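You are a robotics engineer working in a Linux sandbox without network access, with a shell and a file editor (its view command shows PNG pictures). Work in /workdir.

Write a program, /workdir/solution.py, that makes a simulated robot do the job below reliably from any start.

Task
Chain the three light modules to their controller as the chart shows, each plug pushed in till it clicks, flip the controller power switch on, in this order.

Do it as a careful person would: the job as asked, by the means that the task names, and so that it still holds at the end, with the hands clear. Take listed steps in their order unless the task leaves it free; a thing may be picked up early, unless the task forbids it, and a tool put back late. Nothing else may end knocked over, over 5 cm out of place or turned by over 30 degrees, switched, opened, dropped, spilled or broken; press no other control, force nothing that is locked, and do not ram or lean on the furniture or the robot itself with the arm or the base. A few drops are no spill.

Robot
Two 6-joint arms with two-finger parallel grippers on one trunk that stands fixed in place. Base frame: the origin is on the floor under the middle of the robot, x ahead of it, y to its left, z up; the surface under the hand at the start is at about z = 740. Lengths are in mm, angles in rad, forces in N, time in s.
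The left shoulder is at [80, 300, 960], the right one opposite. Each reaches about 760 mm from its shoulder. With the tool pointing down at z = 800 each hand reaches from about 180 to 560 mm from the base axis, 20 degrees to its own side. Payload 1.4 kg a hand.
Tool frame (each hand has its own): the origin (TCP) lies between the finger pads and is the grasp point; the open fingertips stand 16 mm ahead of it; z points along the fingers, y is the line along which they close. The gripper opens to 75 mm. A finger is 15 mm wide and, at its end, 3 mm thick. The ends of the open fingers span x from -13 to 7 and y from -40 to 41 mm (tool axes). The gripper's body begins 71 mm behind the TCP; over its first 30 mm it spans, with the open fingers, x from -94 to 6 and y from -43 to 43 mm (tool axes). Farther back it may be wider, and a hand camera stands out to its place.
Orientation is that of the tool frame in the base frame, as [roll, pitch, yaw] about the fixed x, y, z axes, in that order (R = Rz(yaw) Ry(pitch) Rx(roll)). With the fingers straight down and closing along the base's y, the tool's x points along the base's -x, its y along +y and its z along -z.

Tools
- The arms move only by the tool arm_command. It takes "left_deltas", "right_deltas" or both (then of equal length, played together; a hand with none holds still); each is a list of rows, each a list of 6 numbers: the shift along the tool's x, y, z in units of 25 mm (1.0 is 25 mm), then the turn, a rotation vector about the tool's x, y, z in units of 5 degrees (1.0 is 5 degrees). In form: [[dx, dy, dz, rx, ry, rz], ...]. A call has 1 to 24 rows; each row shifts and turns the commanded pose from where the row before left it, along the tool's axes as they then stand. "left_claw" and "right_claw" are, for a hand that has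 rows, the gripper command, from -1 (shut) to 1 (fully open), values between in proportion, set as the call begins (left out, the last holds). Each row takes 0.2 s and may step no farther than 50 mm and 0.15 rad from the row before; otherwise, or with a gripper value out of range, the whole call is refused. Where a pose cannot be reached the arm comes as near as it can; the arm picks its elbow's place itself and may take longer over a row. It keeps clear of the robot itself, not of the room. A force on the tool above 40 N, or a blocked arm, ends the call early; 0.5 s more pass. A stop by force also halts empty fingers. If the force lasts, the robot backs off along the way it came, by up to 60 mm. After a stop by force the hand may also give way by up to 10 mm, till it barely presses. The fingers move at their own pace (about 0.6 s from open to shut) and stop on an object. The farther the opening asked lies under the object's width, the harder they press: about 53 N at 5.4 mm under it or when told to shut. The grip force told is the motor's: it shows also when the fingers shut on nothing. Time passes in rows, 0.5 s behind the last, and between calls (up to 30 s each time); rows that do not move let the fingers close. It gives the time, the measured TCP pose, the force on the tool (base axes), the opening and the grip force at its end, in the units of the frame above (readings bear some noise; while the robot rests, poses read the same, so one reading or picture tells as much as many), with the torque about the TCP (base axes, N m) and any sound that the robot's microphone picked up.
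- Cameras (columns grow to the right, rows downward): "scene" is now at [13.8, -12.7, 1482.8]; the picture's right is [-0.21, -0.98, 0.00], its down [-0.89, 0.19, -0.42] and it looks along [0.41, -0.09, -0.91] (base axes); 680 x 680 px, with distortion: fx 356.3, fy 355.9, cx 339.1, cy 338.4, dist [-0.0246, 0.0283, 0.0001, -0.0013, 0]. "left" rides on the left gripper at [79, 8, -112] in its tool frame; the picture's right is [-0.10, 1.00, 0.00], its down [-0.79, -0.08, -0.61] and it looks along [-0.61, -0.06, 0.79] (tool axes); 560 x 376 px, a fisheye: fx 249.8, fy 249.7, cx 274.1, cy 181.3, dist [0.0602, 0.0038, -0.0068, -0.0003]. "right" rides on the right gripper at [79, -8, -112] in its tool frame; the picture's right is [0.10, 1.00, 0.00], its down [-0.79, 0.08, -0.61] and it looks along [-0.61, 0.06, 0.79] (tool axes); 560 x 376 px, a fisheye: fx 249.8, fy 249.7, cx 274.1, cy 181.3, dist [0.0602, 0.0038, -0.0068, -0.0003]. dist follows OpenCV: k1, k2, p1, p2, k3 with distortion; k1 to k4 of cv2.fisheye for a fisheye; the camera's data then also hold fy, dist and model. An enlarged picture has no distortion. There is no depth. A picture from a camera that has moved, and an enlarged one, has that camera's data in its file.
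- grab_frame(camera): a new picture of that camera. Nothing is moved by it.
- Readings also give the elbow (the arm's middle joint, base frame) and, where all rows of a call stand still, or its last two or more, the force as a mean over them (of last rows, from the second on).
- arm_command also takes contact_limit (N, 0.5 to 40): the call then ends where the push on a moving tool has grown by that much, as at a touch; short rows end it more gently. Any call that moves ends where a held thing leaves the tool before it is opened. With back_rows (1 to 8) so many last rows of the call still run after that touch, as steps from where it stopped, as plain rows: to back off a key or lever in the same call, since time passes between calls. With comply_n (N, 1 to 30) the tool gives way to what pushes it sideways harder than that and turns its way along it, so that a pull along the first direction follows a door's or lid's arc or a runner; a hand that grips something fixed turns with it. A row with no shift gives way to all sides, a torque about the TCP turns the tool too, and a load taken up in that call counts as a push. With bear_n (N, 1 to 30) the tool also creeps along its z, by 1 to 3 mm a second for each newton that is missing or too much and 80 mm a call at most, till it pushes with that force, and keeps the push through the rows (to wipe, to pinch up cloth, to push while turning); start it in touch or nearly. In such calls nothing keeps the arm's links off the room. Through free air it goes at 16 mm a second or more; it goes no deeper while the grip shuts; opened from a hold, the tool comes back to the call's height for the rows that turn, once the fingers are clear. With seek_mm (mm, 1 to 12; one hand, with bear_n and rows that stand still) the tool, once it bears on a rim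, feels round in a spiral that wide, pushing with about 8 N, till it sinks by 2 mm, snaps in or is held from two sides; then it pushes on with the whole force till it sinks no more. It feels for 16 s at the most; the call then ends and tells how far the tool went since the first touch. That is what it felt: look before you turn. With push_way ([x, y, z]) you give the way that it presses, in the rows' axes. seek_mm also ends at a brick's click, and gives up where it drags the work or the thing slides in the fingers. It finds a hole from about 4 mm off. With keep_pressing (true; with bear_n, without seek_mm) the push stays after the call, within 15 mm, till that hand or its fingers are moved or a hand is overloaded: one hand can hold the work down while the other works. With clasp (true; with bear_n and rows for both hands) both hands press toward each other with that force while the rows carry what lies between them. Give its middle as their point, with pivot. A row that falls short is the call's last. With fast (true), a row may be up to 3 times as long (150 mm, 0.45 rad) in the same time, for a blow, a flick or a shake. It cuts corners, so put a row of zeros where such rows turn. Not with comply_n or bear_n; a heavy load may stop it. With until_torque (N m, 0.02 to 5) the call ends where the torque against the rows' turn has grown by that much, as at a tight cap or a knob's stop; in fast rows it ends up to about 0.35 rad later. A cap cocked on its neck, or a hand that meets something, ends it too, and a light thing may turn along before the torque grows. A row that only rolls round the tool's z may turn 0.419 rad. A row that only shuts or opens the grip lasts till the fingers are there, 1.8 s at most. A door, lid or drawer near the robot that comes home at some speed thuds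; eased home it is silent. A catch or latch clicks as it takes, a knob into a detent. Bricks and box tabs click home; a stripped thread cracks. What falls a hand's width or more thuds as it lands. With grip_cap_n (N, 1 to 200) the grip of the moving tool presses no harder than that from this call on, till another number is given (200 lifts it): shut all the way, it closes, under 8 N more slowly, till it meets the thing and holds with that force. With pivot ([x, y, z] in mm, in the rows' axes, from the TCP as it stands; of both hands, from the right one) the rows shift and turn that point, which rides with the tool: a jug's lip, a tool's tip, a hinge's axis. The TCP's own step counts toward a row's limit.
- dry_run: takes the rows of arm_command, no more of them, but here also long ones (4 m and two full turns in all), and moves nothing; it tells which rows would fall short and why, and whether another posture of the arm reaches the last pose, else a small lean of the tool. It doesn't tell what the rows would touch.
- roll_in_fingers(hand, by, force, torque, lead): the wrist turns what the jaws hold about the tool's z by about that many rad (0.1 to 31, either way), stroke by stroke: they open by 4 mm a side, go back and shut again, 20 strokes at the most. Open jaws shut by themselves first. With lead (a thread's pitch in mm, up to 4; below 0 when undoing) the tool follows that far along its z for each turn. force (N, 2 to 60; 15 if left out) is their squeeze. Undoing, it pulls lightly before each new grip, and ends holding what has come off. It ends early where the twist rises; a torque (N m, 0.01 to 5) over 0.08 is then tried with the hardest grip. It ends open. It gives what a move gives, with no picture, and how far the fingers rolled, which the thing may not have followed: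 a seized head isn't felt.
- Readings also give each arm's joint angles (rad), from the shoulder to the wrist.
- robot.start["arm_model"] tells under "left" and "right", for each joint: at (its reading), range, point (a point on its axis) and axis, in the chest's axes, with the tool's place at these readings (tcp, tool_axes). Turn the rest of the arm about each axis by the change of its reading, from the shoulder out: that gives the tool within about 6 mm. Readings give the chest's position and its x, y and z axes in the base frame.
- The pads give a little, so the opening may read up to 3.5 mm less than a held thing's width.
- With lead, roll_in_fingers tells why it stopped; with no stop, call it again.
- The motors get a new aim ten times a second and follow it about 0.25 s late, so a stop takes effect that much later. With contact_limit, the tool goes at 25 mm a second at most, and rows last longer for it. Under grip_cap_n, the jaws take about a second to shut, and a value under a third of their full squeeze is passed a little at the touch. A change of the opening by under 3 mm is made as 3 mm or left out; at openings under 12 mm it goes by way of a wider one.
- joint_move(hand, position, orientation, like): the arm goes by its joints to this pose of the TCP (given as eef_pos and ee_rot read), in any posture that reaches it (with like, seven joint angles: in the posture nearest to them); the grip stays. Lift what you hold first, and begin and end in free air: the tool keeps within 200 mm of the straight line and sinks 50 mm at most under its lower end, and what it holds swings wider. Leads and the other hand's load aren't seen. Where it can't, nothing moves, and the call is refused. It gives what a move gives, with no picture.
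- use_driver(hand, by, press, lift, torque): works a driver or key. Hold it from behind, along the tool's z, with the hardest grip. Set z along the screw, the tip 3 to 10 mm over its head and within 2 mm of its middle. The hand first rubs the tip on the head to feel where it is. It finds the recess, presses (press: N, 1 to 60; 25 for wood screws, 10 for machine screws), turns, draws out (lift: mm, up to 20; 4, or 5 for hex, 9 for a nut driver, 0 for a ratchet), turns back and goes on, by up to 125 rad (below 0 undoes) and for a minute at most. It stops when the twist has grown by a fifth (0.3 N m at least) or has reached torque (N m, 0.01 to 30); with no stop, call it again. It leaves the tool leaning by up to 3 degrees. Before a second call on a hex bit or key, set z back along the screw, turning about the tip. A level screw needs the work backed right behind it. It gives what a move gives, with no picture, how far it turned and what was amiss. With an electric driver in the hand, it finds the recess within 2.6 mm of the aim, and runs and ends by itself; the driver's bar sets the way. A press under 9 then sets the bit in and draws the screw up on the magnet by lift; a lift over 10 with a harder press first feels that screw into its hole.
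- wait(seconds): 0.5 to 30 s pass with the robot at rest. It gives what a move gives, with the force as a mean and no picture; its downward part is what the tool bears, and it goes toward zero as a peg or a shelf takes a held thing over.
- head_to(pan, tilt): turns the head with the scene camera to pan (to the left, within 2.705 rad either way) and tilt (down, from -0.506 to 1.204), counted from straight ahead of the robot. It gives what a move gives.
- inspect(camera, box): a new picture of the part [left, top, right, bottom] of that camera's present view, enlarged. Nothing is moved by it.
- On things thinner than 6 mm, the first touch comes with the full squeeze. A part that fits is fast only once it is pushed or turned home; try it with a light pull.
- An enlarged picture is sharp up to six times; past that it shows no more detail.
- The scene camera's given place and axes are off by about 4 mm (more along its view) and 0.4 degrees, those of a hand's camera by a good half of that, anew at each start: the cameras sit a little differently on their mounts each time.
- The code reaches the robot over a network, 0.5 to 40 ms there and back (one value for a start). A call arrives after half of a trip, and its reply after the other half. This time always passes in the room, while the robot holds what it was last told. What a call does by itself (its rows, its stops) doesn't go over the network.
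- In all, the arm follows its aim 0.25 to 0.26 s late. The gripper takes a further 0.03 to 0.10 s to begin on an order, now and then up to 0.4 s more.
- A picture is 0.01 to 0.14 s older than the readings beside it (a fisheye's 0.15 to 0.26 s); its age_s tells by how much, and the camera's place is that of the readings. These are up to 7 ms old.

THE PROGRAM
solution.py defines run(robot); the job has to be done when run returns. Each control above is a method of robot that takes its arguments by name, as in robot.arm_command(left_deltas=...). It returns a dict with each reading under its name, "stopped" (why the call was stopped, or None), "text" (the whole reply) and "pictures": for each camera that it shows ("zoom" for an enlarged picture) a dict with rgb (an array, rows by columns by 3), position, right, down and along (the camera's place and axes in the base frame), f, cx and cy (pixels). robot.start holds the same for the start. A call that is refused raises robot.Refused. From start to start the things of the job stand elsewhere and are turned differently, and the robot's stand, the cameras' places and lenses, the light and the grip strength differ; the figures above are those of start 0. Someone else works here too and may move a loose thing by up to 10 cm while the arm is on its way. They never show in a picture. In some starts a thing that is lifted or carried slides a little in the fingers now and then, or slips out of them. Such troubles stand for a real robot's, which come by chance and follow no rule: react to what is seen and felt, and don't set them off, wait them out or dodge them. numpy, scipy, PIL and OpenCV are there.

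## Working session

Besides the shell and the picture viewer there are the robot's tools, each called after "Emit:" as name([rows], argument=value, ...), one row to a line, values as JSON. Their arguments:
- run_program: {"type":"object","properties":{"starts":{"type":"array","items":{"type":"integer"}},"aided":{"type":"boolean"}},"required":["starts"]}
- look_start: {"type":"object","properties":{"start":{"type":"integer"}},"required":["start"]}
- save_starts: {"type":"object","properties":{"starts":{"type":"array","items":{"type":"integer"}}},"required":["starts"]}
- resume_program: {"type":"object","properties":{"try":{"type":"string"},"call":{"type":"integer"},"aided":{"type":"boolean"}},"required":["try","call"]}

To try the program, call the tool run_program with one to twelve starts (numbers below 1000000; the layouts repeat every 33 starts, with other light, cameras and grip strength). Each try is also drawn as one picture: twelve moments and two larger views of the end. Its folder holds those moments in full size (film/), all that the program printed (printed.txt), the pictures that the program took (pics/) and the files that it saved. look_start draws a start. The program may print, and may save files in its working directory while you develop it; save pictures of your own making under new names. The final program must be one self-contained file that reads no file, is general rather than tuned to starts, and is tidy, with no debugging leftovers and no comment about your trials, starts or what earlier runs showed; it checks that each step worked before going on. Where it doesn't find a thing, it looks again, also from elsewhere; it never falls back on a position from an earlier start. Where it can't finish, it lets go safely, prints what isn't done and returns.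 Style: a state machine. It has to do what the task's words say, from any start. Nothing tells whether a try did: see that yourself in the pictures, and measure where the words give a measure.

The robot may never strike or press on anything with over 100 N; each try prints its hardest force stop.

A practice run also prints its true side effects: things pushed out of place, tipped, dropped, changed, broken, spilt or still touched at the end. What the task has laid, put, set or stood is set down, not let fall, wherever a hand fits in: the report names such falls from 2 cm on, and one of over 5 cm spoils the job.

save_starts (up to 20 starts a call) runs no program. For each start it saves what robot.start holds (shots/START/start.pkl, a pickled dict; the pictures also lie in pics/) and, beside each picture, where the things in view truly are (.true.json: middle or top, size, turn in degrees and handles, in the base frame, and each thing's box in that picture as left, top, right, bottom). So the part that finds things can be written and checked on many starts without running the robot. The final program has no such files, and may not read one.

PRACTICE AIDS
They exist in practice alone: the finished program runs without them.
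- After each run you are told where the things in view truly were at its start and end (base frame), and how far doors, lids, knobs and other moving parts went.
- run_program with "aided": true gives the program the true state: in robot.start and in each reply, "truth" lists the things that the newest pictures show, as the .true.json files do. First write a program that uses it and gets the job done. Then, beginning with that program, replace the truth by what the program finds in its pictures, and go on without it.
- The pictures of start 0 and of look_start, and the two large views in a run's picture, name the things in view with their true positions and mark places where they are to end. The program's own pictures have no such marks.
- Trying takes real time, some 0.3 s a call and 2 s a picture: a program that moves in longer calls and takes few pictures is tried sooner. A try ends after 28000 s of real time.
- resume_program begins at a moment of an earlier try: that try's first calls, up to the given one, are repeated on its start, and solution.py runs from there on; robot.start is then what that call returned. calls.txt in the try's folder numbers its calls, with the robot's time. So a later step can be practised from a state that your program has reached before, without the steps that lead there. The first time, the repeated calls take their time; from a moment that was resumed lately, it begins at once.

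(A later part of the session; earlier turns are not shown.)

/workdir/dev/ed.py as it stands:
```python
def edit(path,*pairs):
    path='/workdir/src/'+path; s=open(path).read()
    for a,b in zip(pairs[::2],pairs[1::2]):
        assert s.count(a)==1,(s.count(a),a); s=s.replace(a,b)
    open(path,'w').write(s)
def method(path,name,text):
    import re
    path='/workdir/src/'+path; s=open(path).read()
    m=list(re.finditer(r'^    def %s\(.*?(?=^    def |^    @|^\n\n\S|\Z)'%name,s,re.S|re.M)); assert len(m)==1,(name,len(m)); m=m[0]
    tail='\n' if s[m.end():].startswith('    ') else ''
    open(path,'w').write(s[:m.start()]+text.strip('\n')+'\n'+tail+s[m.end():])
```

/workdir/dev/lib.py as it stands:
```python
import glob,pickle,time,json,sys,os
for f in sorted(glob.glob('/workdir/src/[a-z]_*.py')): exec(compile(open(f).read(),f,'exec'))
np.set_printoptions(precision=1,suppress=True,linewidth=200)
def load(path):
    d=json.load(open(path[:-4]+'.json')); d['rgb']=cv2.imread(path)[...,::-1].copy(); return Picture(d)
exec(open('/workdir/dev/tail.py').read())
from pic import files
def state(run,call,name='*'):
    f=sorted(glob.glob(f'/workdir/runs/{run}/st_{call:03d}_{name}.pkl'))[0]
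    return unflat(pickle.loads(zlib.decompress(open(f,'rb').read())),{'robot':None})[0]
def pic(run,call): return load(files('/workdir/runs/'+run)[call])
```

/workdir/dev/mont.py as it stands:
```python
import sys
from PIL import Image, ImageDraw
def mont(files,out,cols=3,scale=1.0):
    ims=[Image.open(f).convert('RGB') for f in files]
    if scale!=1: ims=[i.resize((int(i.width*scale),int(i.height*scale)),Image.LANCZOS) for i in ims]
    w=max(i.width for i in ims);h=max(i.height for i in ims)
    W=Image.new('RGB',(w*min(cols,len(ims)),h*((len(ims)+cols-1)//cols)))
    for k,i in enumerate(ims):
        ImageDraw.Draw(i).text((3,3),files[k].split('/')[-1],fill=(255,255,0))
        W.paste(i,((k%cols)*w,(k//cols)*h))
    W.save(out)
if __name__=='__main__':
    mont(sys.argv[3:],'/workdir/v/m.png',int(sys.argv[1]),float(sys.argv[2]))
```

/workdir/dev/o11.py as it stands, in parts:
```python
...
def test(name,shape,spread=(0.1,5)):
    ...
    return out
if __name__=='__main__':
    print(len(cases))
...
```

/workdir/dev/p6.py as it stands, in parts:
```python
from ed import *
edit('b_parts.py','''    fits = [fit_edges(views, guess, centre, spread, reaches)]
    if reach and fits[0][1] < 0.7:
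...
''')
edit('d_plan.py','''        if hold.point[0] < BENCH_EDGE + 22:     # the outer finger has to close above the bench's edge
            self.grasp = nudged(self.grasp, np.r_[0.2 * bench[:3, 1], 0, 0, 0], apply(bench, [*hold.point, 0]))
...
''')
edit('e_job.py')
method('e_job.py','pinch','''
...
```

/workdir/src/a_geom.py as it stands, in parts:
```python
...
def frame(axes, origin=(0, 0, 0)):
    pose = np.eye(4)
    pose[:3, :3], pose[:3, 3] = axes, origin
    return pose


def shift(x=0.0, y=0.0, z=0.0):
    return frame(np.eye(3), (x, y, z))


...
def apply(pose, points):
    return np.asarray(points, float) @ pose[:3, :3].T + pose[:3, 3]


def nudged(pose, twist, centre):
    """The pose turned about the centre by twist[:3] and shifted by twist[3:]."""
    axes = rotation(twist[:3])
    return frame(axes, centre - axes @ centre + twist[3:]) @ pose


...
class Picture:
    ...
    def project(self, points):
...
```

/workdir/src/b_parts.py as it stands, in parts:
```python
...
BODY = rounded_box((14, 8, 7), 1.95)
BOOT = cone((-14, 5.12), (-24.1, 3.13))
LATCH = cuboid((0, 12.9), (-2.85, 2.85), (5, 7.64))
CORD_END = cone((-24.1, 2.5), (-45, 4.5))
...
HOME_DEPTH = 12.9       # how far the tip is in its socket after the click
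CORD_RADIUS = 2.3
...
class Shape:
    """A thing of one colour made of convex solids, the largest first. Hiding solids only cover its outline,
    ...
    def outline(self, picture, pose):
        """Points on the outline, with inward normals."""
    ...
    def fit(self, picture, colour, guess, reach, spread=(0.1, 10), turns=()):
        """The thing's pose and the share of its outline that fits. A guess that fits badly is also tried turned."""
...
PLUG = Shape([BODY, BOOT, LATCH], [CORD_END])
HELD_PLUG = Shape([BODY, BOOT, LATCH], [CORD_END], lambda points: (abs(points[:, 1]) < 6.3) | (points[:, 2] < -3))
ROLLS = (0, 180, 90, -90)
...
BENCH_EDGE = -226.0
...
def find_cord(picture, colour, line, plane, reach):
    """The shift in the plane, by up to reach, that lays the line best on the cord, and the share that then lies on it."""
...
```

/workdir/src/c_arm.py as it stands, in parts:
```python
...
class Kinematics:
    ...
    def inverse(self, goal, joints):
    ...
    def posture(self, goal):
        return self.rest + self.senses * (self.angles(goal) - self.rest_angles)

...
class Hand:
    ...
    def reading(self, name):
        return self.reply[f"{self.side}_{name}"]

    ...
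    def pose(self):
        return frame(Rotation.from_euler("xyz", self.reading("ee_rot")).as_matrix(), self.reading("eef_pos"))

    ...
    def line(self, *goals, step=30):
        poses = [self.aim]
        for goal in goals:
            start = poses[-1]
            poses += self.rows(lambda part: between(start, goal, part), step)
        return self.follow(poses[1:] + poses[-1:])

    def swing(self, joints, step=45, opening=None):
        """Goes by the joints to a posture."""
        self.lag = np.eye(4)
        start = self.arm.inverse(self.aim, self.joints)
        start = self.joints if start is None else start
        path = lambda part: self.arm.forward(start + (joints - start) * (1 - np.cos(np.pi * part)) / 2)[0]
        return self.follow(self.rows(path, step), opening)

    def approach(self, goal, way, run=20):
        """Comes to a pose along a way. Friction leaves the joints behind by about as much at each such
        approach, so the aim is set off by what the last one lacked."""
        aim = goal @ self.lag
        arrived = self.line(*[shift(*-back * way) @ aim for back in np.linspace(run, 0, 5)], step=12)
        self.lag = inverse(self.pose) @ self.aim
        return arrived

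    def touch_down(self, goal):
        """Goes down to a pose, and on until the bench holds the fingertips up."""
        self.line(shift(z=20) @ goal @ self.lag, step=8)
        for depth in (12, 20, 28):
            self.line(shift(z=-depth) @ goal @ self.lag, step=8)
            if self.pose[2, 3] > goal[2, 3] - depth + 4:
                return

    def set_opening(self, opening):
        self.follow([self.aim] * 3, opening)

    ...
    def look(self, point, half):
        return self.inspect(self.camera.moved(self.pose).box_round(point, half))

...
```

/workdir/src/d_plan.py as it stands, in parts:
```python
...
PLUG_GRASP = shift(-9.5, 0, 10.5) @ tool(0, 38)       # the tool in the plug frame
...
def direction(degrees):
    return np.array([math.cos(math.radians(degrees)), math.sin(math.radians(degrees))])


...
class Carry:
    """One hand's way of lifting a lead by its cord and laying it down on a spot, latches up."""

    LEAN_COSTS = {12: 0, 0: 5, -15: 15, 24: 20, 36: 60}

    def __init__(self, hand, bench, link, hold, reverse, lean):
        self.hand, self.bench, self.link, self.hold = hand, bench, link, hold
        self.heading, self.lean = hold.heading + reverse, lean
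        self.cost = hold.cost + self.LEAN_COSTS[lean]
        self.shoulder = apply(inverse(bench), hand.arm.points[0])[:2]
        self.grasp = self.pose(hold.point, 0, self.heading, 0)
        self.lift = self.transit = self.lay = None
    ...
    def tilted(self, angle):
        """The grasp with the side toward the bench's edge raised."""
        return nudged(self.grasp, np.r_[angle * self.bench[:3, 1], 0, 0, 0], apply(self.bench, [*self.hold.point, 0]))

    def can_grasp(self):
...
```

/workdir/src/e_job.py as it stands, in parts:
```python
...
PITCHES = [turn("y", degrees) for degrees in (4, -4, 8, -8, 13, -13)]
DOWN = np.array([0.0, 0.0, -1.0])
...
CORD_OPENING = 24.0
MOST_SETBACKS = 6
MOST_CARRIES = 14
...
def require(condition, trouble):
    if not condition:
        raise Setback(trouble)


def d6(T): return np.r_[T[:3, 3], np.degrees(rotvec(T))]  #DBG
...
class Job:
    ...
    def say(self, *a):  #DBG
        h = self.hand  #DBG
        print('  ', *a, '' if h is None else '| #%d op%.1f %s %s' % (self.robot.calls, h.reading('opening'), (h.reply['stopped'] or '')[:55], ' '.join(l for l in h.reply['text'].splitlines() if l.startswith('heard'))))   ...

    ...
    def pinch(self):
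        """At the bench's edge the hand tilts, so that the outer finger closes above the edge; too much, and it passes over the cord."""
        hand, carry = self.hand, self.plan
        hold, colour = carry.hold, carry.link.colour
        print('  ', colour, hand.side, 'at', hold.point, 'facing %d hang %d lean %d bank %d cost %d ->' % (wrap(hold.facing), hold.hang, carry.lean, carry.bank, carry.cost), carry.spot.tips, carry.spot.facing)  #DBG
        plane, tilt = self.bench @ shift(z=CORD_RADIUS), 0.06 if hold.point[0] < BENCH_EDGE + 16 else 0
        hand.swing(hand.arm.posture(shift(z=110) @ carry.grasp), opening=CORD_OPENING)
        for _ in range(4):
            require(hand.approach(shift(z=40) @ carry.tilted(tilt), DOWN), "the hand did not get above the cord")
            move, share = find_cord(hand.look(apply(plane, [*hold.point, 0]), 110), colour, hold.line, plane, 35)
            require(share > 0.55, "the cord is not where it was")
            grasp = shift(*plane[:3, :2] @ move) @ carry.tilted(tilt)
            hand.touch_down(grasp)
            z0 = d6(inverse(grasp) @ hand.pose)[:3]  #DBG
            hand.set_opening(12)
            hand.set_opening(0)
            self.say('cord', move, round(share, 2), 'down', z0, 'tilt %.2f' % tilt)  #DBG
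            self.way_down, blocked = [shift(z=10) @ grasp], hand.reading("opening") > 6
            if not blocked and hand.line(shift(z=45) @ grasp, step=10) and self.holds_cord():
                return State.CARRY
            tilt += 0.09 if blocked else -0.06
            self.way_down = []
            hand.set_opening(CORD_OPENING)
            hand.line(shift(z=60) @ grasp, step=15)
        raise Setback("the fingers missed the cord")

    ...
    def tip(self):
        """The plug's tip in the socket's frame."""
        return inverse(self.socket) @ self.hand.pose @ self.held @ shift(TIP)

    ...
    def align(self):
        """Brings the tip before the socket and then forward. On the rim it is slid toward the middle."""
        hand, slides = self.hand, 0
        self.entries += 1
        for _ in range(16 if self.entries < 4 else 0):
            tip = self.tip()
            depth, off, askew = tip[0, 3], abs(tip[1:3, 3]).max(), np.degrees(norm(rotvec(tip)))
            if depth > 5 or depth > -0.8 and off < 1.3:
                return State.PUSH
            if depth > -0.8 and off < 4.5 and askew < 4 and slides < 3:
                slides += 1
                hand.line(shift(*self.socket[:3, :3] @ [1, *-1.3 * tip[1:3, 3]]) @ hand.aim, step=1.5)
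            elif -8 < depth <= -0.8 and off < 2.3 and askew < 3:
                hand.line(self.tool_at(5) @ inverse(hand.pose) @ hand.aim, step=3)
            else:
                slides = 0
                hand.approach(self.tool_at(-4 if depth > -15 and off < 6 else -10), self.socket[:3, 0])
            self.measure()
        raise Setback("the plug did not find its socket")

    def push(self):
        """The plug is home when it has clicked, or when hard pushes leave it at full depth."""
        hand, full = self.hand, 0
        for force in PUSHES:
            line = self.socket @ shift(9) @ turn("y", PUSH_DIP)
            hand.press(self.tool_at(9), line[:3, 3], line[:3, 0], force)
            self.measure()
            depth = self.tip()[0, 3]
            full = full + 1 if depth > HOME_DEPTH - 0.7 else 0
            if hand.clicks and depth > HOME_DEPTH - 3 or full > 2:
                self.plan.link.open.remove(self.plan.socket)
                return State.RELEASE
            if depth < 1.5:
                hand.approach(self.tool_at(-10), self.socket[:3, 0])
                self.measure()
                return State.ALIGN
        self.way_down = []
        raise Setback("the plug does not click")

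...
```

```bash
cd /workdir/dev; cat > a.py <<'E'
src=open('o11.py').read().replace("if __name__=='__main__':","if 0:"); exec(src)
from mont import mont
S=Shape([BODY,BOOT,LATCH],[CORD_END],lambda p:(abs(p[:,1])<6.3)|(p[:,2]<-3)&(p[:,0]<-11.5))
b=test('rear',S); fs=[]
def draw(p,pose,shape,name):
    img=p.rgb[...,::-1].copy(); pts,n=shape.outline(p,pose)
    for u in p.project(apply(pose,pts)): cv2.circle(img,tuple((u*16).round().astype(int)),14,(0,255,0),-1,cv2.LINE_AA,4)
    cv2.imwrite(name,img); return name
for r,(run,call,job,pics) in zip(b,cases):
    if abs(r[2])>1 or r[0]<11 or r[6]<0.9:
        print(run,call,r.round(2).tolist(), d6(job.tip()))
        plug=job.hand.pose@inverse(PLUG_GRASP)
        for k in range(3): plug,share=S.fit(pics[-1],job.plan.link.colour,plug,8,(0.1,5),PITCHES)
        fs.append(draw(pics[-1],plug,S,f'/tmp/{run}_{call}.png'))
mont(fs,'/workdir/v/m.png',3,0.7)
E
python3 a.py
```

```text
rear mean [13.22, 0.13, 0.05, 0.04, -0.81, 0.08, 0.98] sd [0.57, 0.32, 0.8, 0.58, 1.21, 0.46, 0.04] range 10.1 14.6
026_start13 132 [10.1, 0.34, 0.48, 0.66, -1.27, 1.27, 0.98] [10.   0.2  0.5  0.5 -1.2  1. ]
026_start13 307 [13.43, 1.16, -6.33, 0.95, 7.87, 1.98, 0.66] [12.9 -0.1  0.1  0.  -1.4  0.2]
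027_start50 354 [13.26, 0.27, 1.08, -0.09, -1.86, 0.15, 0.99] [13.3  0.3  1.1 -0.1 -1.9  0.2]
029_start2 374 [13.82, -0.26, -0.27, -0.22, 1.09, -0.15, 0.89] [18.1  0.4 -1.  -0.1 -0.8  0. ]
```

View /workdir/v/m.png

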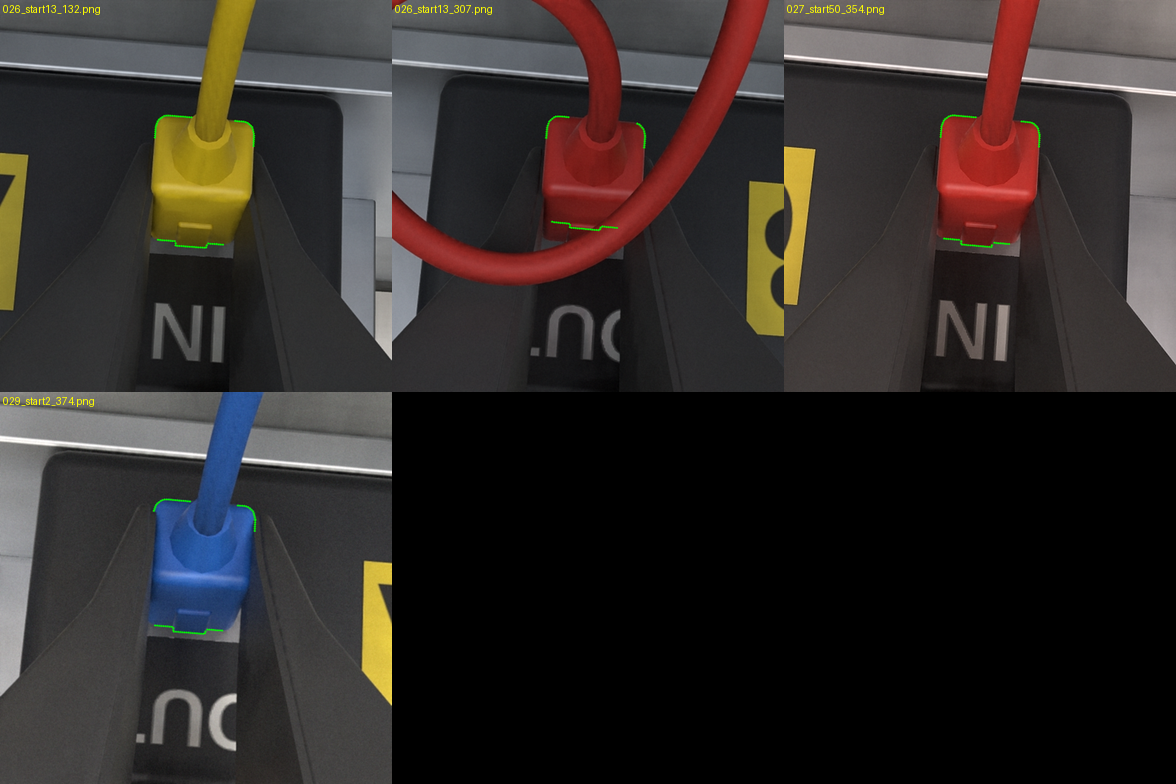

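```bash
cd /workdir/dev; cat > p7.py <<'E'
from ed import *
edit('b_parts.py',"lambda points: (abs(points[:, 1]) < 6.3) | (points[:, 2] < -3))","lambda p: (abs(p[:, 1]) < 6.3) | (p[:, 0] < -11.5) & (p[:, 2] < -3))   # clear of the pads")
edit('e_job.py',"if depth > 5 or depth > -0.8 and off < 1.3:","if depth > -0.8 and off < (2 if depth > 5 else 1.3):",
"""            depth = self.tip()[0, 3]
""","""            depth, off = self.tip()[0, 3], abs(self.tip()[1:3, 3]).max()
""","if depth < 1.5:","if depth < 1.5 or off > 2.2 and depth < HOME_DEPTH - 3:")
E
python3 p7.py; cat > x31.py <<'E'
def experiment(job):
    self=job
    hand, carry = self.hand, self.plan
    hold, colour = carry.hold, carry.link.colour
    plane = self.bench @ shift(z=CORD_RADIUS)
    hand.swing(hand.arm.posture(shift(z=110) @ carry.grasp), opening=CORD_OPENING)
    for lean in (0, 12, -15):
      carry.lean = lean; g0 = carry.pose(hold.point, 0, carry.heading, 0)
      for tilt in (0, 0.07, 0.14, 0.21, 0.28, -0.07, -0.14, -0.21, -0.28):
        g = nudged(g0, np.r_[tilt * self.bench[:3, :2] @ direction(carry.heading), 0, 0, 0], apply(self.bench, [*hold.point, 0]))
        hand.approach(shift(z=40) @ g, DOWN)
        move, share = find_cord(hand.look(apply(plane, [*hold.point, 0]), 110), colour, hold.line, plane, 35)
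        grasp = shift(*plane[:3, :2] @ move) @ g
        hand.touch_down(grasp); z0 = d6(inverse(grasp) @ hand.pose)[:3]; f = hand.reading('force')[2]
        hand.set_opening(12); hand.set_opening(0); o1 = hand.reading('opening')
        up = shift(z=5) @ frame(grasp[:3, :3], hand.pose[:3, 3]) 
        hand.line(shift(z=12) @ up, step=10)
        self.say(lean, tilt, move, round(share, 2), z0, f, 'shut', o1)
        hand.line(up, step=10)
        hand.set_opening(CORD_OPENING); hand.line(shift(z=60) @ grasp, step=20)
E
cd ..; ./mk resume 027_start2 11 dev/x31.py
```

```text
runs/027_start2/st_011_PINCH.pkl
1400 solution.py
```

Emit:
resume_program(try="027_start2", call=11, aided=true)

```text
start 2: the program ran to its end; ended at 375 s after 275 calls; force stops 0; side effects: none; picture: runs/030_start2/film.png
truly, at the start (base frame, mm): yellow patch lead middle [373.0, -218.0, 743.0]; yellow plug middle [346.0, -113.0, 747.0], turned -13.0 degrees; yellow plug middle [445.0, -140.0, 747.0], turned -14.0 degrees; blue patch lead middle [404.0, -253.0, 746.0]; blue plug middle [454.0, -352.0, 747.0], turned 179.0 degrees; blue plug middle [336.0, -339.0, 747.0], turned 170.0 degrees; red patch lead middle [394.0, 57.0, 743.0]; red plug middle [339.0, 148.0, 747.0], turned 3.0 degrees; red plug middle [439.0, 153.0, 747.0], turned 3.0 degrees; controller power switch middle [555.0, 170.0, 819.0], turned to -7.0 degrees (shut -7.0, open 7.0); wiring chart middle [788.0, -101.0, 873.0], turned -95.0 degrees
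truly, at the end (base frame, mm): yellow patch lead middle [373.0, -218.0, 743.0]; yellow plug middle [346.0, -113.0, 747.0], turned -13.0 degrees; yellow plug middle [445.0, -140.0, 747.0], turned -14.0 degrees; blue patch lead middle [404.0, -253.0, 746.0]; blue plug middle [454.0, -352.0, 747.0], turned 179.0 degrees; blue plug middle [336.0, -339.0, 747.0], turned 170.0 degrees; red patch lead middle [382.0, 3.0, 744.0]; red plug middle [304.0, 74.0, 747.0], turned 15.0 degrees; red plug middle [423.0, 112.0, 747.0], turned 4.0 degrees; controller power switch middle [555.0, 170.0, 819.0], turned to -7.0 degrees (shut -7.0, open 7.0); wiring chart middle [788.0, -101.0, 873.0], turned -95.0 degrees
truly, parts that move: controller power switch turns from -7 (shut) to 7 (open) degrees: -7 at the start, -7 to -7 on the way, -7 at the end
```

```bash
cd /workdir; grep -v '^ *$' runs/030_start2/printed.txt | cut -c1-165
```

```text
   0 0 [-4. -6.] 0.84 [-0.8  0.7  8. ] 3.8 shut 2.4 | #20 op2.4  
   0 0.07 [ -8. -10.] 0.83 [-0.7  0.8  7.4] 4.4 shut 2.9 | #30 op2.9  
   0 0.14 [-10. -15.] 0.8 [-1.  -0.1  7. ] 4.8 shut 3.0 | #40 op2.9  
   0 0.21 [-10. -22.] 0.81 [-0.9 -0.7  6.4] 6.7 shut 3.4 | #50 op3.4  
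   0 0.28 [-10. -29.] 0.85 [0.2 1.5 6.2] 6.3 shut 3.3 | #60 op3.3  
   0 -0.07 [-12. -32.] 0.94 [0.8 6.3 6.9] 5.5 shut 3.0 | #70 op3.0  
   0 -0.14 [-10. -26.] 0.97 [2.8 6.1 4.9] 5.4 shut 3.1 | #80 op2.8  
   0 -0.21 [-14. -25.] 0.87 [1.5 6.6 3.1] 5.6 shut 3.1 | #90 op3.1  
   0 -0.28 [-13. -23.] 0.71 [-0.8  4.5  1.2] 5.8 shut 1.9 | #100 op1.1  
   12 0 [-13. -24.] 0.93 [2.  0.6 9.4] 5.8 shut 2.0 | #111 op2.0  
   12 0.07 [-16. -31.] 0.92 [ 1.9 -0.6  9.1] 8.9 shut 2.5 | #122 op2.5  
   12 0.14 [-16. -35.] 0.25 [4.1 1.1 8.1] 9.4 shut 2.1 | #133 op2.1  
   12 0.21 [-24. -28.] 0.25 [3.3 2.6 3.9] 7.0 shut 0.0 | #143 op0.0  
   12 0.28 [-24. -34.] 0.23 [-0.4  0.2  3.7] 7.3 shut 0.0 | #153 op0.0  
   12 -0.07 [-33. -18.] 0.2 [0.8 1.6 7.7] 5.9 shut 0.0 | #163 op0.0  
   12 -0.14 [-34. -10.] 0.19 [-1.  -0.4  6.6] 6.9 shut 0.0 | #173 op0.0  
   12 -0.21 [-31. -20.] 0.2 [-2.4 -1.1  5.9] 6.2 shut 0.0 | #183 op0.0  
   12 -0.28 [-31. -20.] 0.2 [-3.8 -1.6  5.3] 5.6 shut 0.0 | #193 op0.0  
   -15 0 [-35. -11.] 0.2 [-1.4 -1.   4.9] 5.4 shut 0.0 | #203 op0.0  
   -15 0.07 [-32. -17.] 0.2 [-3.5 -2.   4.2] 6.0 shut 0.0 | #213 op0.0  
   -15 0.14 [-31. -17.] 0.2 [-3.  -0.8  3.7] 5.0 shut 0.0 | #223 op0.0  
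   -15 0.21 [-32. -13.] 0.2 [-4.5 -2.6  2.1] 6.2 shut 0.0 | #233 op0.0  
   -15 0.28 [-32. -11.] 0.2 [-4.  -3.5  1. ] 6.8 shut 0.0 | #243 op0.0  
   -15 -0.07 [-34. -17.] 0.2 [-2.1  1.8  3.6] 5.2 shut 0.0 | #253 op0.0  
   -15 -0.14 [-35. -18.] 0.2 [-1.3  0.1  2.3] 5.0 shut 0.0 | #263 op0.0  
   -15 -0.21 [-34. -13.] 0.2 [-1.5  1.4 -2.9] 1.5 shut 0.0 | #273 op0.0  
   -15 -0.28 [-31. -18.] 0.2 [  6.3  -3.8 -18.3] 0.6 shut 0.0 | #283 op0.0  
```

```bash
cd /workdir/dev; cat o5.py; ls ../runs | awk -F_ '{print $1}' | sort | uniq -c | tr '\n' ' '; ls ../shots | wc -l
```

```text
"""simulate the planner's sequence on the saved layouts, painting laid leads"""
exec(open('/workdir/dev/lib.py').read())
from multiprocessing import Pool
class Rb: pass
rb=Rb(); rb.start=pickle.load(open('/workdir/shots/14/start.pkl','rb'))
H=[Hand(rb,s) for s in ('left','right')]
RGB=dict(yellow=(220,190,40),blue=(40,80,190),red=(200,40,40))
def paint(view,colour,pts,plugs):
    P=lambda p:(np.array(p)-view.corner)[...,::-1].round().astype(np.int32)
    cv2.polylines(view.rgb,[P(pts)],False,RGB[colour],4)
    for x,y,h in plugs: cv2.fillConvexPoly(view.rgb,P(apply(shift(x,y)@turn('z',h),[[-14,-8,0],[14,-8,0],[14,8,0],[-14,8,0]])[:,:2]),RGB[colour])
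def one(d):
    global TopView
    P=[load(f) for f in sorted(glob.glob(d+'/pics/*_zoom.png'))[:3]]; t0=time.time(); TV=TopView
    rail=find_rail(P); L=[Link(c,s) for c,s in zip(COLOURS,LINKS)]; bench=rail@shift(z=BENCH_Z)
    view=TV(P,bench@shift(z=PLUG_Z),(-270,0),(BENCH_SPAN[0]-60,BENCH_SPAN[1]+60)); TopView=lambda *a:view; out=[]
    def wipe(c): view.rgb[cv2.dilate(colour_mask(view.rgb,c).astype(np.uint8),disc(3))>0]=130
    for step in range(14):
        if not any(l.open for l in L): break
        pl=Planner(H,bench,L,[])
        if step==0: out.append(''.join(a.colour[0]+'<'+b.colour[0]+' ' for a in L for b in L if pl.under(a,b)))
        c=pl.next_pick() or pl.next_carry()
        if c is None: out.append('STUCK'); break
        l=c.link; wipe(l.colour)
        if isinstance(c,Pick):
            l.open=[]; a,b=l.sockets; paint(view,l.colour,[[0,a],[-120,a],[-165,(a+b)/2],[-120,b],[0,b]],[]); out.append('['+l.colour[0]+']')
        else:
            s=c.spot; t=np.linspace(-np.pi/2,np.pi/2,12); a=c.hold.hang-HANG
            pts=[s.places([27],[-38])[0]]+[s.places([152+a+38*np.cos(u)],[38*np.sin(u)])[0] for u in t]+[s.places([27+2*a],[38])[0]]
            paint(view,l.colour,pts,[(*pts[0],s.facing),(*pts[-1],s.facing)])
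            out.append('%s%s a%d l%d b%d c%d>%d/%d'%(l.colour[0],c.hand.side[0].upper(),a,c.lean,c.bank,c.cost,s.tips[1],s.facing))
    TopView=TV
    return d.split('start')[-1]+' '+'; '.join(out)+' t%d'%(time.time()-t0)
if __name__=='__main__':
    ds={int(d.split('start')[-1])%33:d for a in sys.argv[1:] for d in glob.glob('/workdir/runs/%s*'%a)}; ds=[ds[k] for k in sorted(ds)]
    with Pool(2) as p:
        for r in p.imap(one,ds): print(r,flush=True)
      1 003       1 004       1 005       1 006       1 007       2 008       1 009       1 010       1 011       3 012       1 013      12 014       6 015       2 016       3 017       3 018       1 019       3 020       1 021       1 022       1 023       1 024       1 025       6 026       6 027       1 028       1 029       1 030 33
```

```bash
cd /workdir/dev; export OMP_NUM_THREADS=1; nproc; python3 - <<'E'
from ed import *
edit('d_plan.py','LEAN_COSTS = {12: 0, 0: 5, -15: 15, 24: 20, 36: 60}','LEAN_COSTS = {0: 0, 10: 20, -10: 20, 22: 50, -22: 60, 36: 90}      # upright fingers get farthest under the cord')
E
time timeout 570 python3 o5.py 014 015 016 017 018 020 026 027
```

```text
1
0 ; rR a15 l0 b25 c30>-720/0; yR a0 l0 b25 c52>-57/30; [y]; bR a15 l10 b25 c50>-260/0; [b]; rR a0 l0 b45 c25>-460/0; [r] t4multiprocessing.pool.RemoteTraceback: 
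"""
Traceback (most recent call last):
  File "/workdir/dev/o5.py", line 15, in one
    rail=find_rail(P); L=[Link(c,s) for c,s in zip(COLOURS,LINKS)]; bench=rail@shift(z=BENCH_Z)
                                                                          ~~~~^~~~~~~~~~~~~~~~~
ValueError: matmul: Input operand 0 does not have enough dimensions (has 0, gufunc core with signature (n?,k),(k,m?)->(n?,m?) requires 1)
"""

The above exception was the direct cause of the following exception:

Traceback (most recent call last):
  File "/workdir/dev/o5.py", line 37, in <module>
    for r in p.imap(one,ds): print(r,flush=True)
             ~~~~~~^^^^^^^^
ValueError: matmul: Input operand 0 does not have enough dimensions (has 0, gufunc core with signature (n?,k),(k,m?)->(n?,m?) requires 1)

real	0m4.881s
user	0m8.470s
sys	0m0.622s
```

```bash
cd /workdir/dev; export OMP_NUM_THREADS=1; sed -i 's/^    rail=find_rail(P); L=/    rail=find_rail(P)\n    if rail is None: return d+" no rail"\n    L=/' o5.py; time timeout 570 python3 o5.py 015 016 017 018 020 026 027; ls ../runs | grep ^014 | tr '\n' ' '; ls ../runs/014_start1/pics
```

```text
0 ; rR a15 l0 b25 c30>-720/0; yR a0 l0 b25 c52>-57/30; [y]; bR a15 l10 b25 c50>-260/0; [b]; rR a0 l0 b45 c25>-460/0; [r] t4
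2 y<b ; rR a0 l0 b45 c13>-720/0; bR a15 l10 b25 c70>-475/0; yR a0 l0 b25 c52>-57/30; [y]; bR a0 l0 b25 c34>-285/0; [b]; rR a0 l0 b25 c7>-460/0; [r] t4
4 ; rR a45 l0 b45 c118>-685/-90; yR a45 l0 b60 c100>190/90; yL a0 l10 b25 c65>-32/-15; [y]; rR a15 l0 b25 c42>-650/0; bR a0 l36 b0 c90>-260/0; [b]; rR a0 l10 b0 c31>-460/0; [r] t5
8 ; bR a0 l0 b45 c28>-755/-90; rR a15 l22 b45 c86>-460/0; [r]; yR a0 l10 b25 c72>-57/30; [y]; bR a0 l0 b45 c13>-260/0; [b] t3
13 y<b b<y ; bR a45 l10 b25 c110>-755/-90; bR a0 l0 b25 c7>-615/0; rR a0 l22 b0 c50>-460/0; [r]; yR a0 l-10 b60 c38>-57/0; [y]; bR a0 l0 b0 c0>-260/0; [b] t6
50 y<b b<y ; rR a0 l0 b25 c37>-720/0; yR a0 l0 b25 c52>-57/30; [y]; bR a0 l10 b25 c27>-260/0; [b]; rR a0 l0 b25 c7>-460/0; [r] t4
19 ; rR a0 l0 b25 c7>-720/0; yR a0 l0 b25 c52>-57/30; [y]; bR a0 l36 b0 c90>-260/0; [b]; rR a0 l0 b25 c7>-460/0; [r] t3
54 y<b b<y ; rR a0 l0 b25 c7>-650/0; yR a0 l22 b25 c112>-57/30; [y]; bR a0 l0 b25 c7>-260/0; [b]; rR a0 l0 b25 c7>-460/0; [r] t3
26 r<y ; yL a0 l10 b45 c33>120/0; bR a0 l22 b0 c50>-260/0; [b]; rR a0 l10 b25 c27>-460/0; [r]; yL a0 l0 b25 c7>-57/0; [y] t3
30 ; yR a15 l10 b25 c95>-57/30; [y]; bR a15 l22 b0 c72>-260/0; [b]; rR a15 l0 b25 c60>-460/0; [r] t2
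64 y<b b<y ; bR a0 l10 b25 c42>-755/-90; rR a15 l-22 b25 c90>-460/0; [r]; yR a0 l10 b25 c72>-57/30; [y]; bR a0 l0 b60 c18>-260/0; [b] t3
65 y<b ; rR a0 l36 b25 c97>-720/0; bR a15 l0 b25 c46>-545/0; yR a15 l0 b25 c75>-57/30; [y]; bR a0 l0 b25 c19>-260/0; [b]; rR a0 l0 b25 c7>-460/0; [r] t4
014_start1 014_start13 014_start17 014_start2 014_start21 014_start24 014_start27 014_start3 014_start31 014_start32 014_start5 014_start8 000_left.json
000_left.png
000_right.json
000_right.png
000_scene.json
000_scene.png
005_scene.json
005_scene.png
006_zoom.json
006_zoom.png
007_zoom.json
007_zoom.png
008_zoom.json
008_zoom.png
real	0m26.261s
user	0m48.057s
sys	0m2.707s
```

```bash
cd /workdir/dev; python3 - <<'E'
from ed import *
edit('d_plan.py','''        """The grasp with the side toward the bench's edge raised."""
        return nudged(self.grasp, np.r_[angle * self.bench[:3, 1], 0, 0, 0], apply(self.bench, [*self.hold.point, 0]))
''','''        """The grasp tilted about the cord, so that the finger nearer to the bench's edge rises."""
        axis = self.bench[:3, :2] @ direction(self.heading % 180)
        return nudged(self.grasp, np.r_[angle * axis, 0, 0, 0], apply(self.bench, [*self.hold.point, 0]))
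''')
edit('e_job.py','0.06 if hold.point[0] < BENCH_EDGE + 16 else 0','0.08 if hold.point[0] < BENCH_EDGE + 16 else 0',
'''        for _ in range(4):
            require(hand.approach(shift(z=40) @ carry.tilted''','''        for change in (-0.1, 0.2, -0.3, 0):
            require(hand.approach(shift(z=40) @ carry.tilted''','tilt += 0.09 if blocked else -0.06','tilt += 0.1 if blocked else change',
'MOST_SETBACKS = 6','MOST_SETBACKS = 8')
E
cat sum.py; cd ..; ./mk
```

```text
"""python3 dev/sum.py NNN: compact digest of a batch"""
import sys,glob,re
for d in sorted(glob.glob('/workdir/runs/%s_start*'%sys.argv[1]),key=lambda d:int(d.split('start')[-1])):
    out=[];n=0;p=0;mins=1;pitch=0
    for l in open(d+'/printed.txt'):
        l=l.rstrip()
        if not l: continue
        m=re.match(r'\s+(yellow|red|blue) (left|right) (at|to) ?(-?\d+)?',l)
        if m:
            if n: out[-1]+='(%d)'%n
            n=0; out.append(m[1][0]+m[2][0].upper()+(m[4] if m[3]=='to' else '~')+('!stick' if 'STICK' in l else ''))
        elif l.startswith('   tip'): n+=1
        elif l.startswith('   press'): out.append('P'+l.split()[1])
        elif l.startswith('SWITCH'):
            if n: out[-1]+='(%d)'%n
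            n=0; out.append('SW')
        elif l.startswith('RECOVER'): out.append('@'+l.split()[1])
        elif not l.startswith(('  ','SURVEY','ORIENT')): out.append('<<'+l[:150]+'>>')
        if 'heard' in l and not re.search('heard: (snap|click)$',l): out.append('['+l[l.index('heard'):][7:40]+']')
    print(d.split('/')[-1],' '.join(out))
1380 solution.py
```

Emit:
run_program(starts=[100,102,104,122,123,127,128,105])

```text
start 100: the program ran to its end; ended at 481 s after 357 calls; force stops 0; side effects: none; picture: runs/031_start100/film.png
truly, at the start (base frame, mm): yellow patch lead middle [432.0, 27.0, 743.0]; yellow plug middle [371.0, 114.0, 747.0], turned 7.0 degrees; yellow plug middle [470.0, 126.0, 747.0], turned 7.0 degrees; blue patch lead middle [350.0, -194.0, 743.0]; blue plug middle [439.0, -253.0, 747.0], turned -152.0 degrees; blue plug middle [351.0, -300.0, 747.0], turned -152.0 degrees; red patch lead middle [340.0, 209.0, 743.0]; red plug middle [327.0, 314.0, 747.0], turned -21.0 degrees; red plug middle [421.0, 278.0, 747.0], turned -21.0 degrees; controller power switch middle [555.0, 320.0, 819.0], turned to -7.0 degrees (shut -7.0, open 7.0); wiring chart middle [782.0, -86.0, 873.0], turned -83.0 degrees
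truly, at the end (base frame, mm): yellow patch lead middle [400.0, 203.0, 760.0]; yellow plug middle [491.0, 260.0, 776.0], turned -90.0 degrees; yellow plug middle [492.0, 145.0, 775.0], turned -91.0 degrees; blue patch lead middle [401.0, 0.0, 760.0]; blue plug middle [492.0, 55.0, 775.0], turned -90.0 degrees; blue plug middle [492.0, -55.0, 775.0], turned -90.0 degrees; red patch lead middle [400.0, -200.0, 763.0]; red plug middle [492.0, -145.0, 776.0], turned -90.0 degrees; red plug middle [492.0, -255.0, 777.0], turned -90.0 degrees; controller power switch middle [555.0, 320.0, 819.0], turned to 7.0 degrees (shut -7.0, open 7.0)
truly, parts that move: controller power switch turns from -7 (shut) to 7 (open) degrees: -7 at the start, -7 to 7 on the way, 7 at the end

start 102: the program ran to its end; ended at 449 s after 345 calls; force stops 0; side effects: none; picture: runs/031_start102/film.png
truly, at the start (base frame, mm): yellow patch lead middle [453.0, -75.0, 743.0]; yellow plug middle [368.0, -12.0, 747.0], turned 25.0 degrees; yellow plug middle [459.0, 31.0, 747.0], turned 25.0 degrees; blue patch lead middle [390.0, -267.0, 743.0]; blue plug middle [469.0, -338.0, 747.0], turned -160.0 degrees; blue plug middle [375.0, -372.0, 747.0], turned -160.0 degrees; red patch lead middle [413.0, 97.0, 743.0]; red plug middle [344.0, 177.0, 747.0], turned 13.0 degrees; red plug middle [441.0, 199.0, 747.0], turned 13.0 degrees; controller power switch middle [555.0, 220.0, 819.0], turned to -7.0 degrees (shut -7.0, open 7.0)
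truly, at the end (base frame, mm): yellow patch lead middle [401.0, 102.0, 761.0]; yellow plug middle [492.0, 160.0, 775.0], turned -89.0 degrees; yellow plug middle [492.0, 45.0, 776.0], turned -90.0 degrees; blue patch lead middle [401.0, -100.0, 761.0]; blue plug middle [492.0, -45.0, 776.0], turned -91.0 degrees; blue plug middle [492.0, -155.0, 776.0], turned -90.0 degrees; red patch lead middle [401.0, -300.0, 761.0]; red plug middle [492.0, -245.0, 776.0], turned -90.0 degrees; red plug middle [492.0, -355.0, 776.0], turned -90.0 degrees; controller power switch middle [555.0, 220.0, 819.0], turned to 7.0 degrees (shut -7.0, open 7.0)
truly, parts that move: controller power switch turns from -7 (shut) to 7 (open) degrees: -7 at the start, -7 to 7 on the way, 7 at the end

start 104: the program ran to its end; ended at 479 s after 369 calls; force stops 0; side effects: none; picture: runs/031_start104/film.png
truly, at the start (base frame, mm): yellow patch lead middle [447.0, -164.0, 743.0]; yellow plug middle [358.0, -106.0, 747.0], turned 29.0 degrees; yellow plug middle [446.0, -57.0, 747.0], turned 29.0 degrees; blue patch lead middle [367.0, -391.0, 743.0]; blue plug middle [441.0, -467.0, 747.0], turned -164.0 degrees; blue plug middle [344.0, -494.0, 747.0], turned -164.0 degrees; red patch lead middle [373.0, 160.0, 743.0]; red plug middle [313.0, 247.0, 747.0], turned 6.0 degrees; red plug middle [413.0, 258.0, 747.0], turned 6.0 degrees; controller power switch middle [555.0, 170.0, 819.0], turned to -7.0 degrees (shut -7.0, open 7.0); wiring chart middle [776.0, -155.0, 873.0], turned -82.0 degrees
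truly, at the end (base frame, mm): yellow patch lead middle [401.0, 52.0, 760.0]; yellow plug middle [492.0, 110.0, 775.0], turned -90.0 degrees; yellow plug middle [492.0, -5.0, 776.0], turned -90.0 degrees; blue patch lead middle [401.0, -150.0, 760.0]; blue plug middle [492.0, -95.0, 776.0], turned -90.0 degrees; blue plug middle [492.0, -205.0, 776.0], turned -90.0 degrees; red patch lead middle [401.0, -349.0, 760.0]; red plug middle [492.0, -295.0, 776.0], turned -90.0 degrees; red plug middle [492.0, -405.0, 776.0], turned -90.0 degrees; controller power switch middle [555.0, 170.0, 819.0], turned to 7.0 degrees (shut -7.0, open 7.0)
truly, parts that move: controller power switch turns from -7 (shut) to 7 (open) degrees: -7 at the start, -7 to 7 on the way, 7 at the end

start 122: the program ran to its end; ended at 480 s after 350 calls; force stops 0; side effects: none; picture: runs/031_start122/film.png
truly, at the start (base frame, mm): yellow patch lead middle [428.0, -55.0, 743.0]; yellow plug middle [366.0, 31.0, 747.0], turned 8.0 degrees; yellow plug middle [465.0, 45.0, 747.0], turned 8.0 degrees; blue patch lead middle [456.0, -254.0, 743.0]; blue plug middle [460.0, -362.0, 747.0], turned 152.0 degrees; blue plug middle [372.0, -315.0, 747.0], turned 152.0 degrees; red patch lead middle [361.0, 227.0, 743.0]; red plug middle [355.0, 332.0, 747.0], turned -25.0 degrees; red plug middle [446.0, 291.0, 747.0], turned -25.0 degrees; controller power switch middle [555.0, 320.0, 819.0], turned to -7.0 degrees (shut -7.0, open 7.0)
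truly, at the end (base frame, mm): yellow patch lead middle [400.0, 203.0, 761.0]; yellow plug middle [491.0, 260.0, 776.0], turned -90.0 degrees; yellow plug middle [491.0, 145.0, 776.0], turned -90.0 degrees; blue patch lead middle [402.0, -1.0, 758.0]; blue plug middle [492.0, 55.0, 775.0], turned -90.0 degrees; blue plug middle [492.0, -55.0, 776.0], turned -90.0 degrees; red patch lead middle [401.0, -200.0, 760.0]; red plug middle [492.0, -145.0, 776.0], turned -89.0 degrees; red plug middle [492.0, -255.0, 776.0], turned -90.0 degrees; controller power switch middle [555.0, 320.0, 819.0], turned to 7.0 degrees (shut -7.0, open 7.0)
truly, parts that move: controller power switch turns from -7 (shut) to 7 (open) degrees: -7 at the start, -7 to 7 on the way, 7 at the end

start 123: the program ran to its end; ended at 484 s after 356 calls; force stops 0; side effects: none; picture: runs/031_start123/film.png
truly, at the start (base frame, mm): yellow patch lead middle [470.0, -146.0, 743.0]; yellow plug middle [380.0, -89.0, 747.0], turned 29.0 degrees; yellow plug middle [467.0, -40.0, 747.0], turned 29.0 degrees; blue patch lead middle [470.0, -366.0, 743.0]; blue plug middle [459.0, -471.0, 747.0], turned 146.0 degrees; blue plug middle [376.0, -415.0, 747.0], turned 146.0 degrees; red patch lead middle [476.0, 99.0, 743.0]; red plug middle [400.0, 173.0, 747.0], turned 18.0 degrees; red plug middle [495.0, 204.0, 747.0], turned 18.0 degrees; controller power switch middle [605.0, 170.0, 819.0], turned to -7.0 degrees (shut -7.0, open 7.0)
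truly, at the end (base frame, mm): yellow patch lead middle [451.0, 52.0, 760.0]; yellow plug middle [542.0, 110.0, 776.0], turned -90.0 degrees; yellow plug middle [542.0, -5.0, 776.0], turned -90.0 degrees; blue patch lead middle [451.0, -150.0, 760.0]; blue plug middle [542.0, -95.0, 775.0], turned -90.0 degrees; blue plug middle [542.0, -205.0, 776.0], turned -90.0 degrees; red patch lead middle [451.0, -350.0, 759.0]; red plug middle [542.0, -295.0, 776.0], turned -90.0 degrees; red plug middle [542.0, -405.0, 775.0], turned -90.0 degrees; controller power switch middle [605.0, 170.0, 819.0], turned to 7.0 degrees (shut -7.0, open 7.0)
truly, parts that move: controller power switch turns from -7 (shut) to 7 (open) degrees: -7 at the start, -7 to 7 on the way, 7 at the end

start 127: the program ran to its end; ended at 774 s after 540 calls; force stops 0; side effects: none; picture: runs/031_start127/film.png
truly, at the start (base frame, mm): yellow patch lead middle [411.0, -129.0, 743.0]; yellow plug middle [402.0, -23.0, 747.0], turned -23.0 degrees; yellow plug middle [494.0, -62.0, 747.0], turned -23.0 degrees; blue patch lead middle [387.0, -336.0, 743.0]; blue plug middle [484.0, -381.0, 747.0], turned -143.0 degrees; blue plug middle [404.0, -441.0, 747.0], turned -143.0 degrees; red patch lead middle [434.0, -25.0, 743.0]; red plug middle [405.0, 77.0, 747.0], turned -12.0 degrees; red plug middle [502.0, 56.0, 747.0], turned -12.0 degrees; controller power switch middle [605.0, 170.0, 819.0], turned to -7.0 degrees (shut -7.0, open 7.0)
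truly, at the end (base frame, mm): yellow patch lead middle [450.0, 51.0, 762.0]; yellow plug middle [542.0, 110.0, 776.0], turned -90.0 degrees; yellow plug middle [542.0, -5.0, 775.0], turned -89.0 degrees; blue patch lead middle [451.0, -151.0, 760.0]; blue plug middle [542.0, -95.0, 776.0], turned -89.0 degrees; blue plug middle [542.0, -205.0, 776.0], turned -90.0 degrees; red patch lead middle [450.0, -349.0, 760.0]; red plug middle [542.0, -295.0, 776.0], turned -90.0 degrees; red plug middle [542.0, -405.0, 776.0], turned -91.0 degrees; controller power switch middle [605.0, 170.0, 819.0], turned to 7.0 degrees (shut -7.0, open 7.0)
truly, parts that move: controller power switch turns from -7 (shut) to 7 (open) degrees: -7 at the start, -7 to 7 on the way, 7 at the end

start 128: the program ran to its end; ended at 469 s after 353 calls; force stops 0; side effects: none; picture: runs/031_start128/film.png
truly, at the start (base frame, mm): yellow patch lead middle [399.0, -135.0, 743.0]; yellow plug middle [363.0, -35.0, 747.0], turned -8.0 degrees; yellow plug middle [462.0, -49.0, 747.0], turned -8.0 degrees; blue patch lead middle [452.0, -251.0, 743.0]; blue plug middle [472.0, -355.0, 747.0], turned 163.0 degrees; blue plug middle [376.0, -326.0, 747.0], turned 163.0 degrees; red patch lead middle [454.0, 165.0, 743.0]; red plug middle [394.0, 253.0, 747.0], turned 6.0 degrees; red plug middle [494.0, 263.0, 747.0], turned 6.0 degrees; controller power switch middle [605.0, 170.0, 819.0], turned to -7.0 degrees (shut -7.0, open 7.0)
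truly, at the end (base frame, mm): yellow patch lead middle [451.0, 50.0, 761.0]; yellow plug middle [542.0, 109.0, 775.0], turned -88.0 degrees; yellow plug middle [542.0, -5.0, 776.0], turned -89.0 degrees; blue patch lead middle [451.0, -147.0, 758.0]; blue plug middle [542.0, -95.0, 776.0], turned -90.0 degrees; blue plug middle [542.0, -205.0, 776.0], turned -90.0 degrees; red patch lead middle [450.0, -349.0, 762.0]; red plug middle [542.0, -295.0, 776.0], turned -90.0 degrees; red plug middle [542.0, -405.0, 776.0], turned -91.0 degrees; controller power switch middle [605.0, 170.0, 819.0], turned to 7.0 degrees (shut -7.0, open 7.0)
truly, parts that move: controller power switch turns from -7 (shut) to 7 (open) degrees: -7 at the start, -7 to 7 on the way, 7 at the end

start 105: the program ran to its end; ended at 359 s after 302 calls; force stops 0; side effects: wj yellow lead a on the floor; wj yellow lead b on the floor; picture: runs/031_start105/film.png
truly, at the start (base frame, mm): yellow patch lead middle [397.0, -29.0, 745.0]; yellow plug middle [361.0, 70.0, 747.0], turned -10.0 degrees; yellow plug middle [461.0, 57.0, 747.0], turned -9.0 degrees; blue patch lead middle [401.0, -131.0, 743.0]; blue plug middle [432.0, -231.0, 747.0], turned 169.0 degrees; blue plug middle [333.0, -215.0, 747.0], turned 167.0 degrees; red patch lead middle [423.0, 189.0, 743.0]; red plug middle [330.0, 240.0, 747.0], turned 33.0 degrees; red plug middle [413.0, 295.0, 747.0], turned 33.0 degrees; controller power switch middle [555.0, 270.0, 819.0], turned to -7.0 degrees (shut -7.0, open 7.0)
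truly, at the end (base frame, mm): yellow patch lead middle [383.0, 229.0, 35.0]; yellow plug middle [337.0, 149.0, 8.0], turned 59.0 degrees; yellow plug middle [327.0, 166.0, 18.0], turned -110.0 degrees; blue patch lead middle [401.0, -50.0, 761.0]; blue plug middle [492.0, 5.0, 776.0], turned -90.0 degrees; blue plug middle [492.0, -105.0, 776.0], turned -91.0 degrees; red patch lead middle [401.0, -250.0, 759.0]; red plug middle [492.0, -195.0, 776.0], turned -90.0 degrees; red plug middle [492.0, -305.0, 776.0], turned -90.0 degrees; controller power switch middle [555.0, 270.0, 819.0], turned to -7.0 degrees (shut -7.0, open 7.0)
truly, parts that move: controller power switch turns from -7 (shut) to 7 (open) degrees: -7 at the start, -7 to -7 on the way, -7 at the end
```

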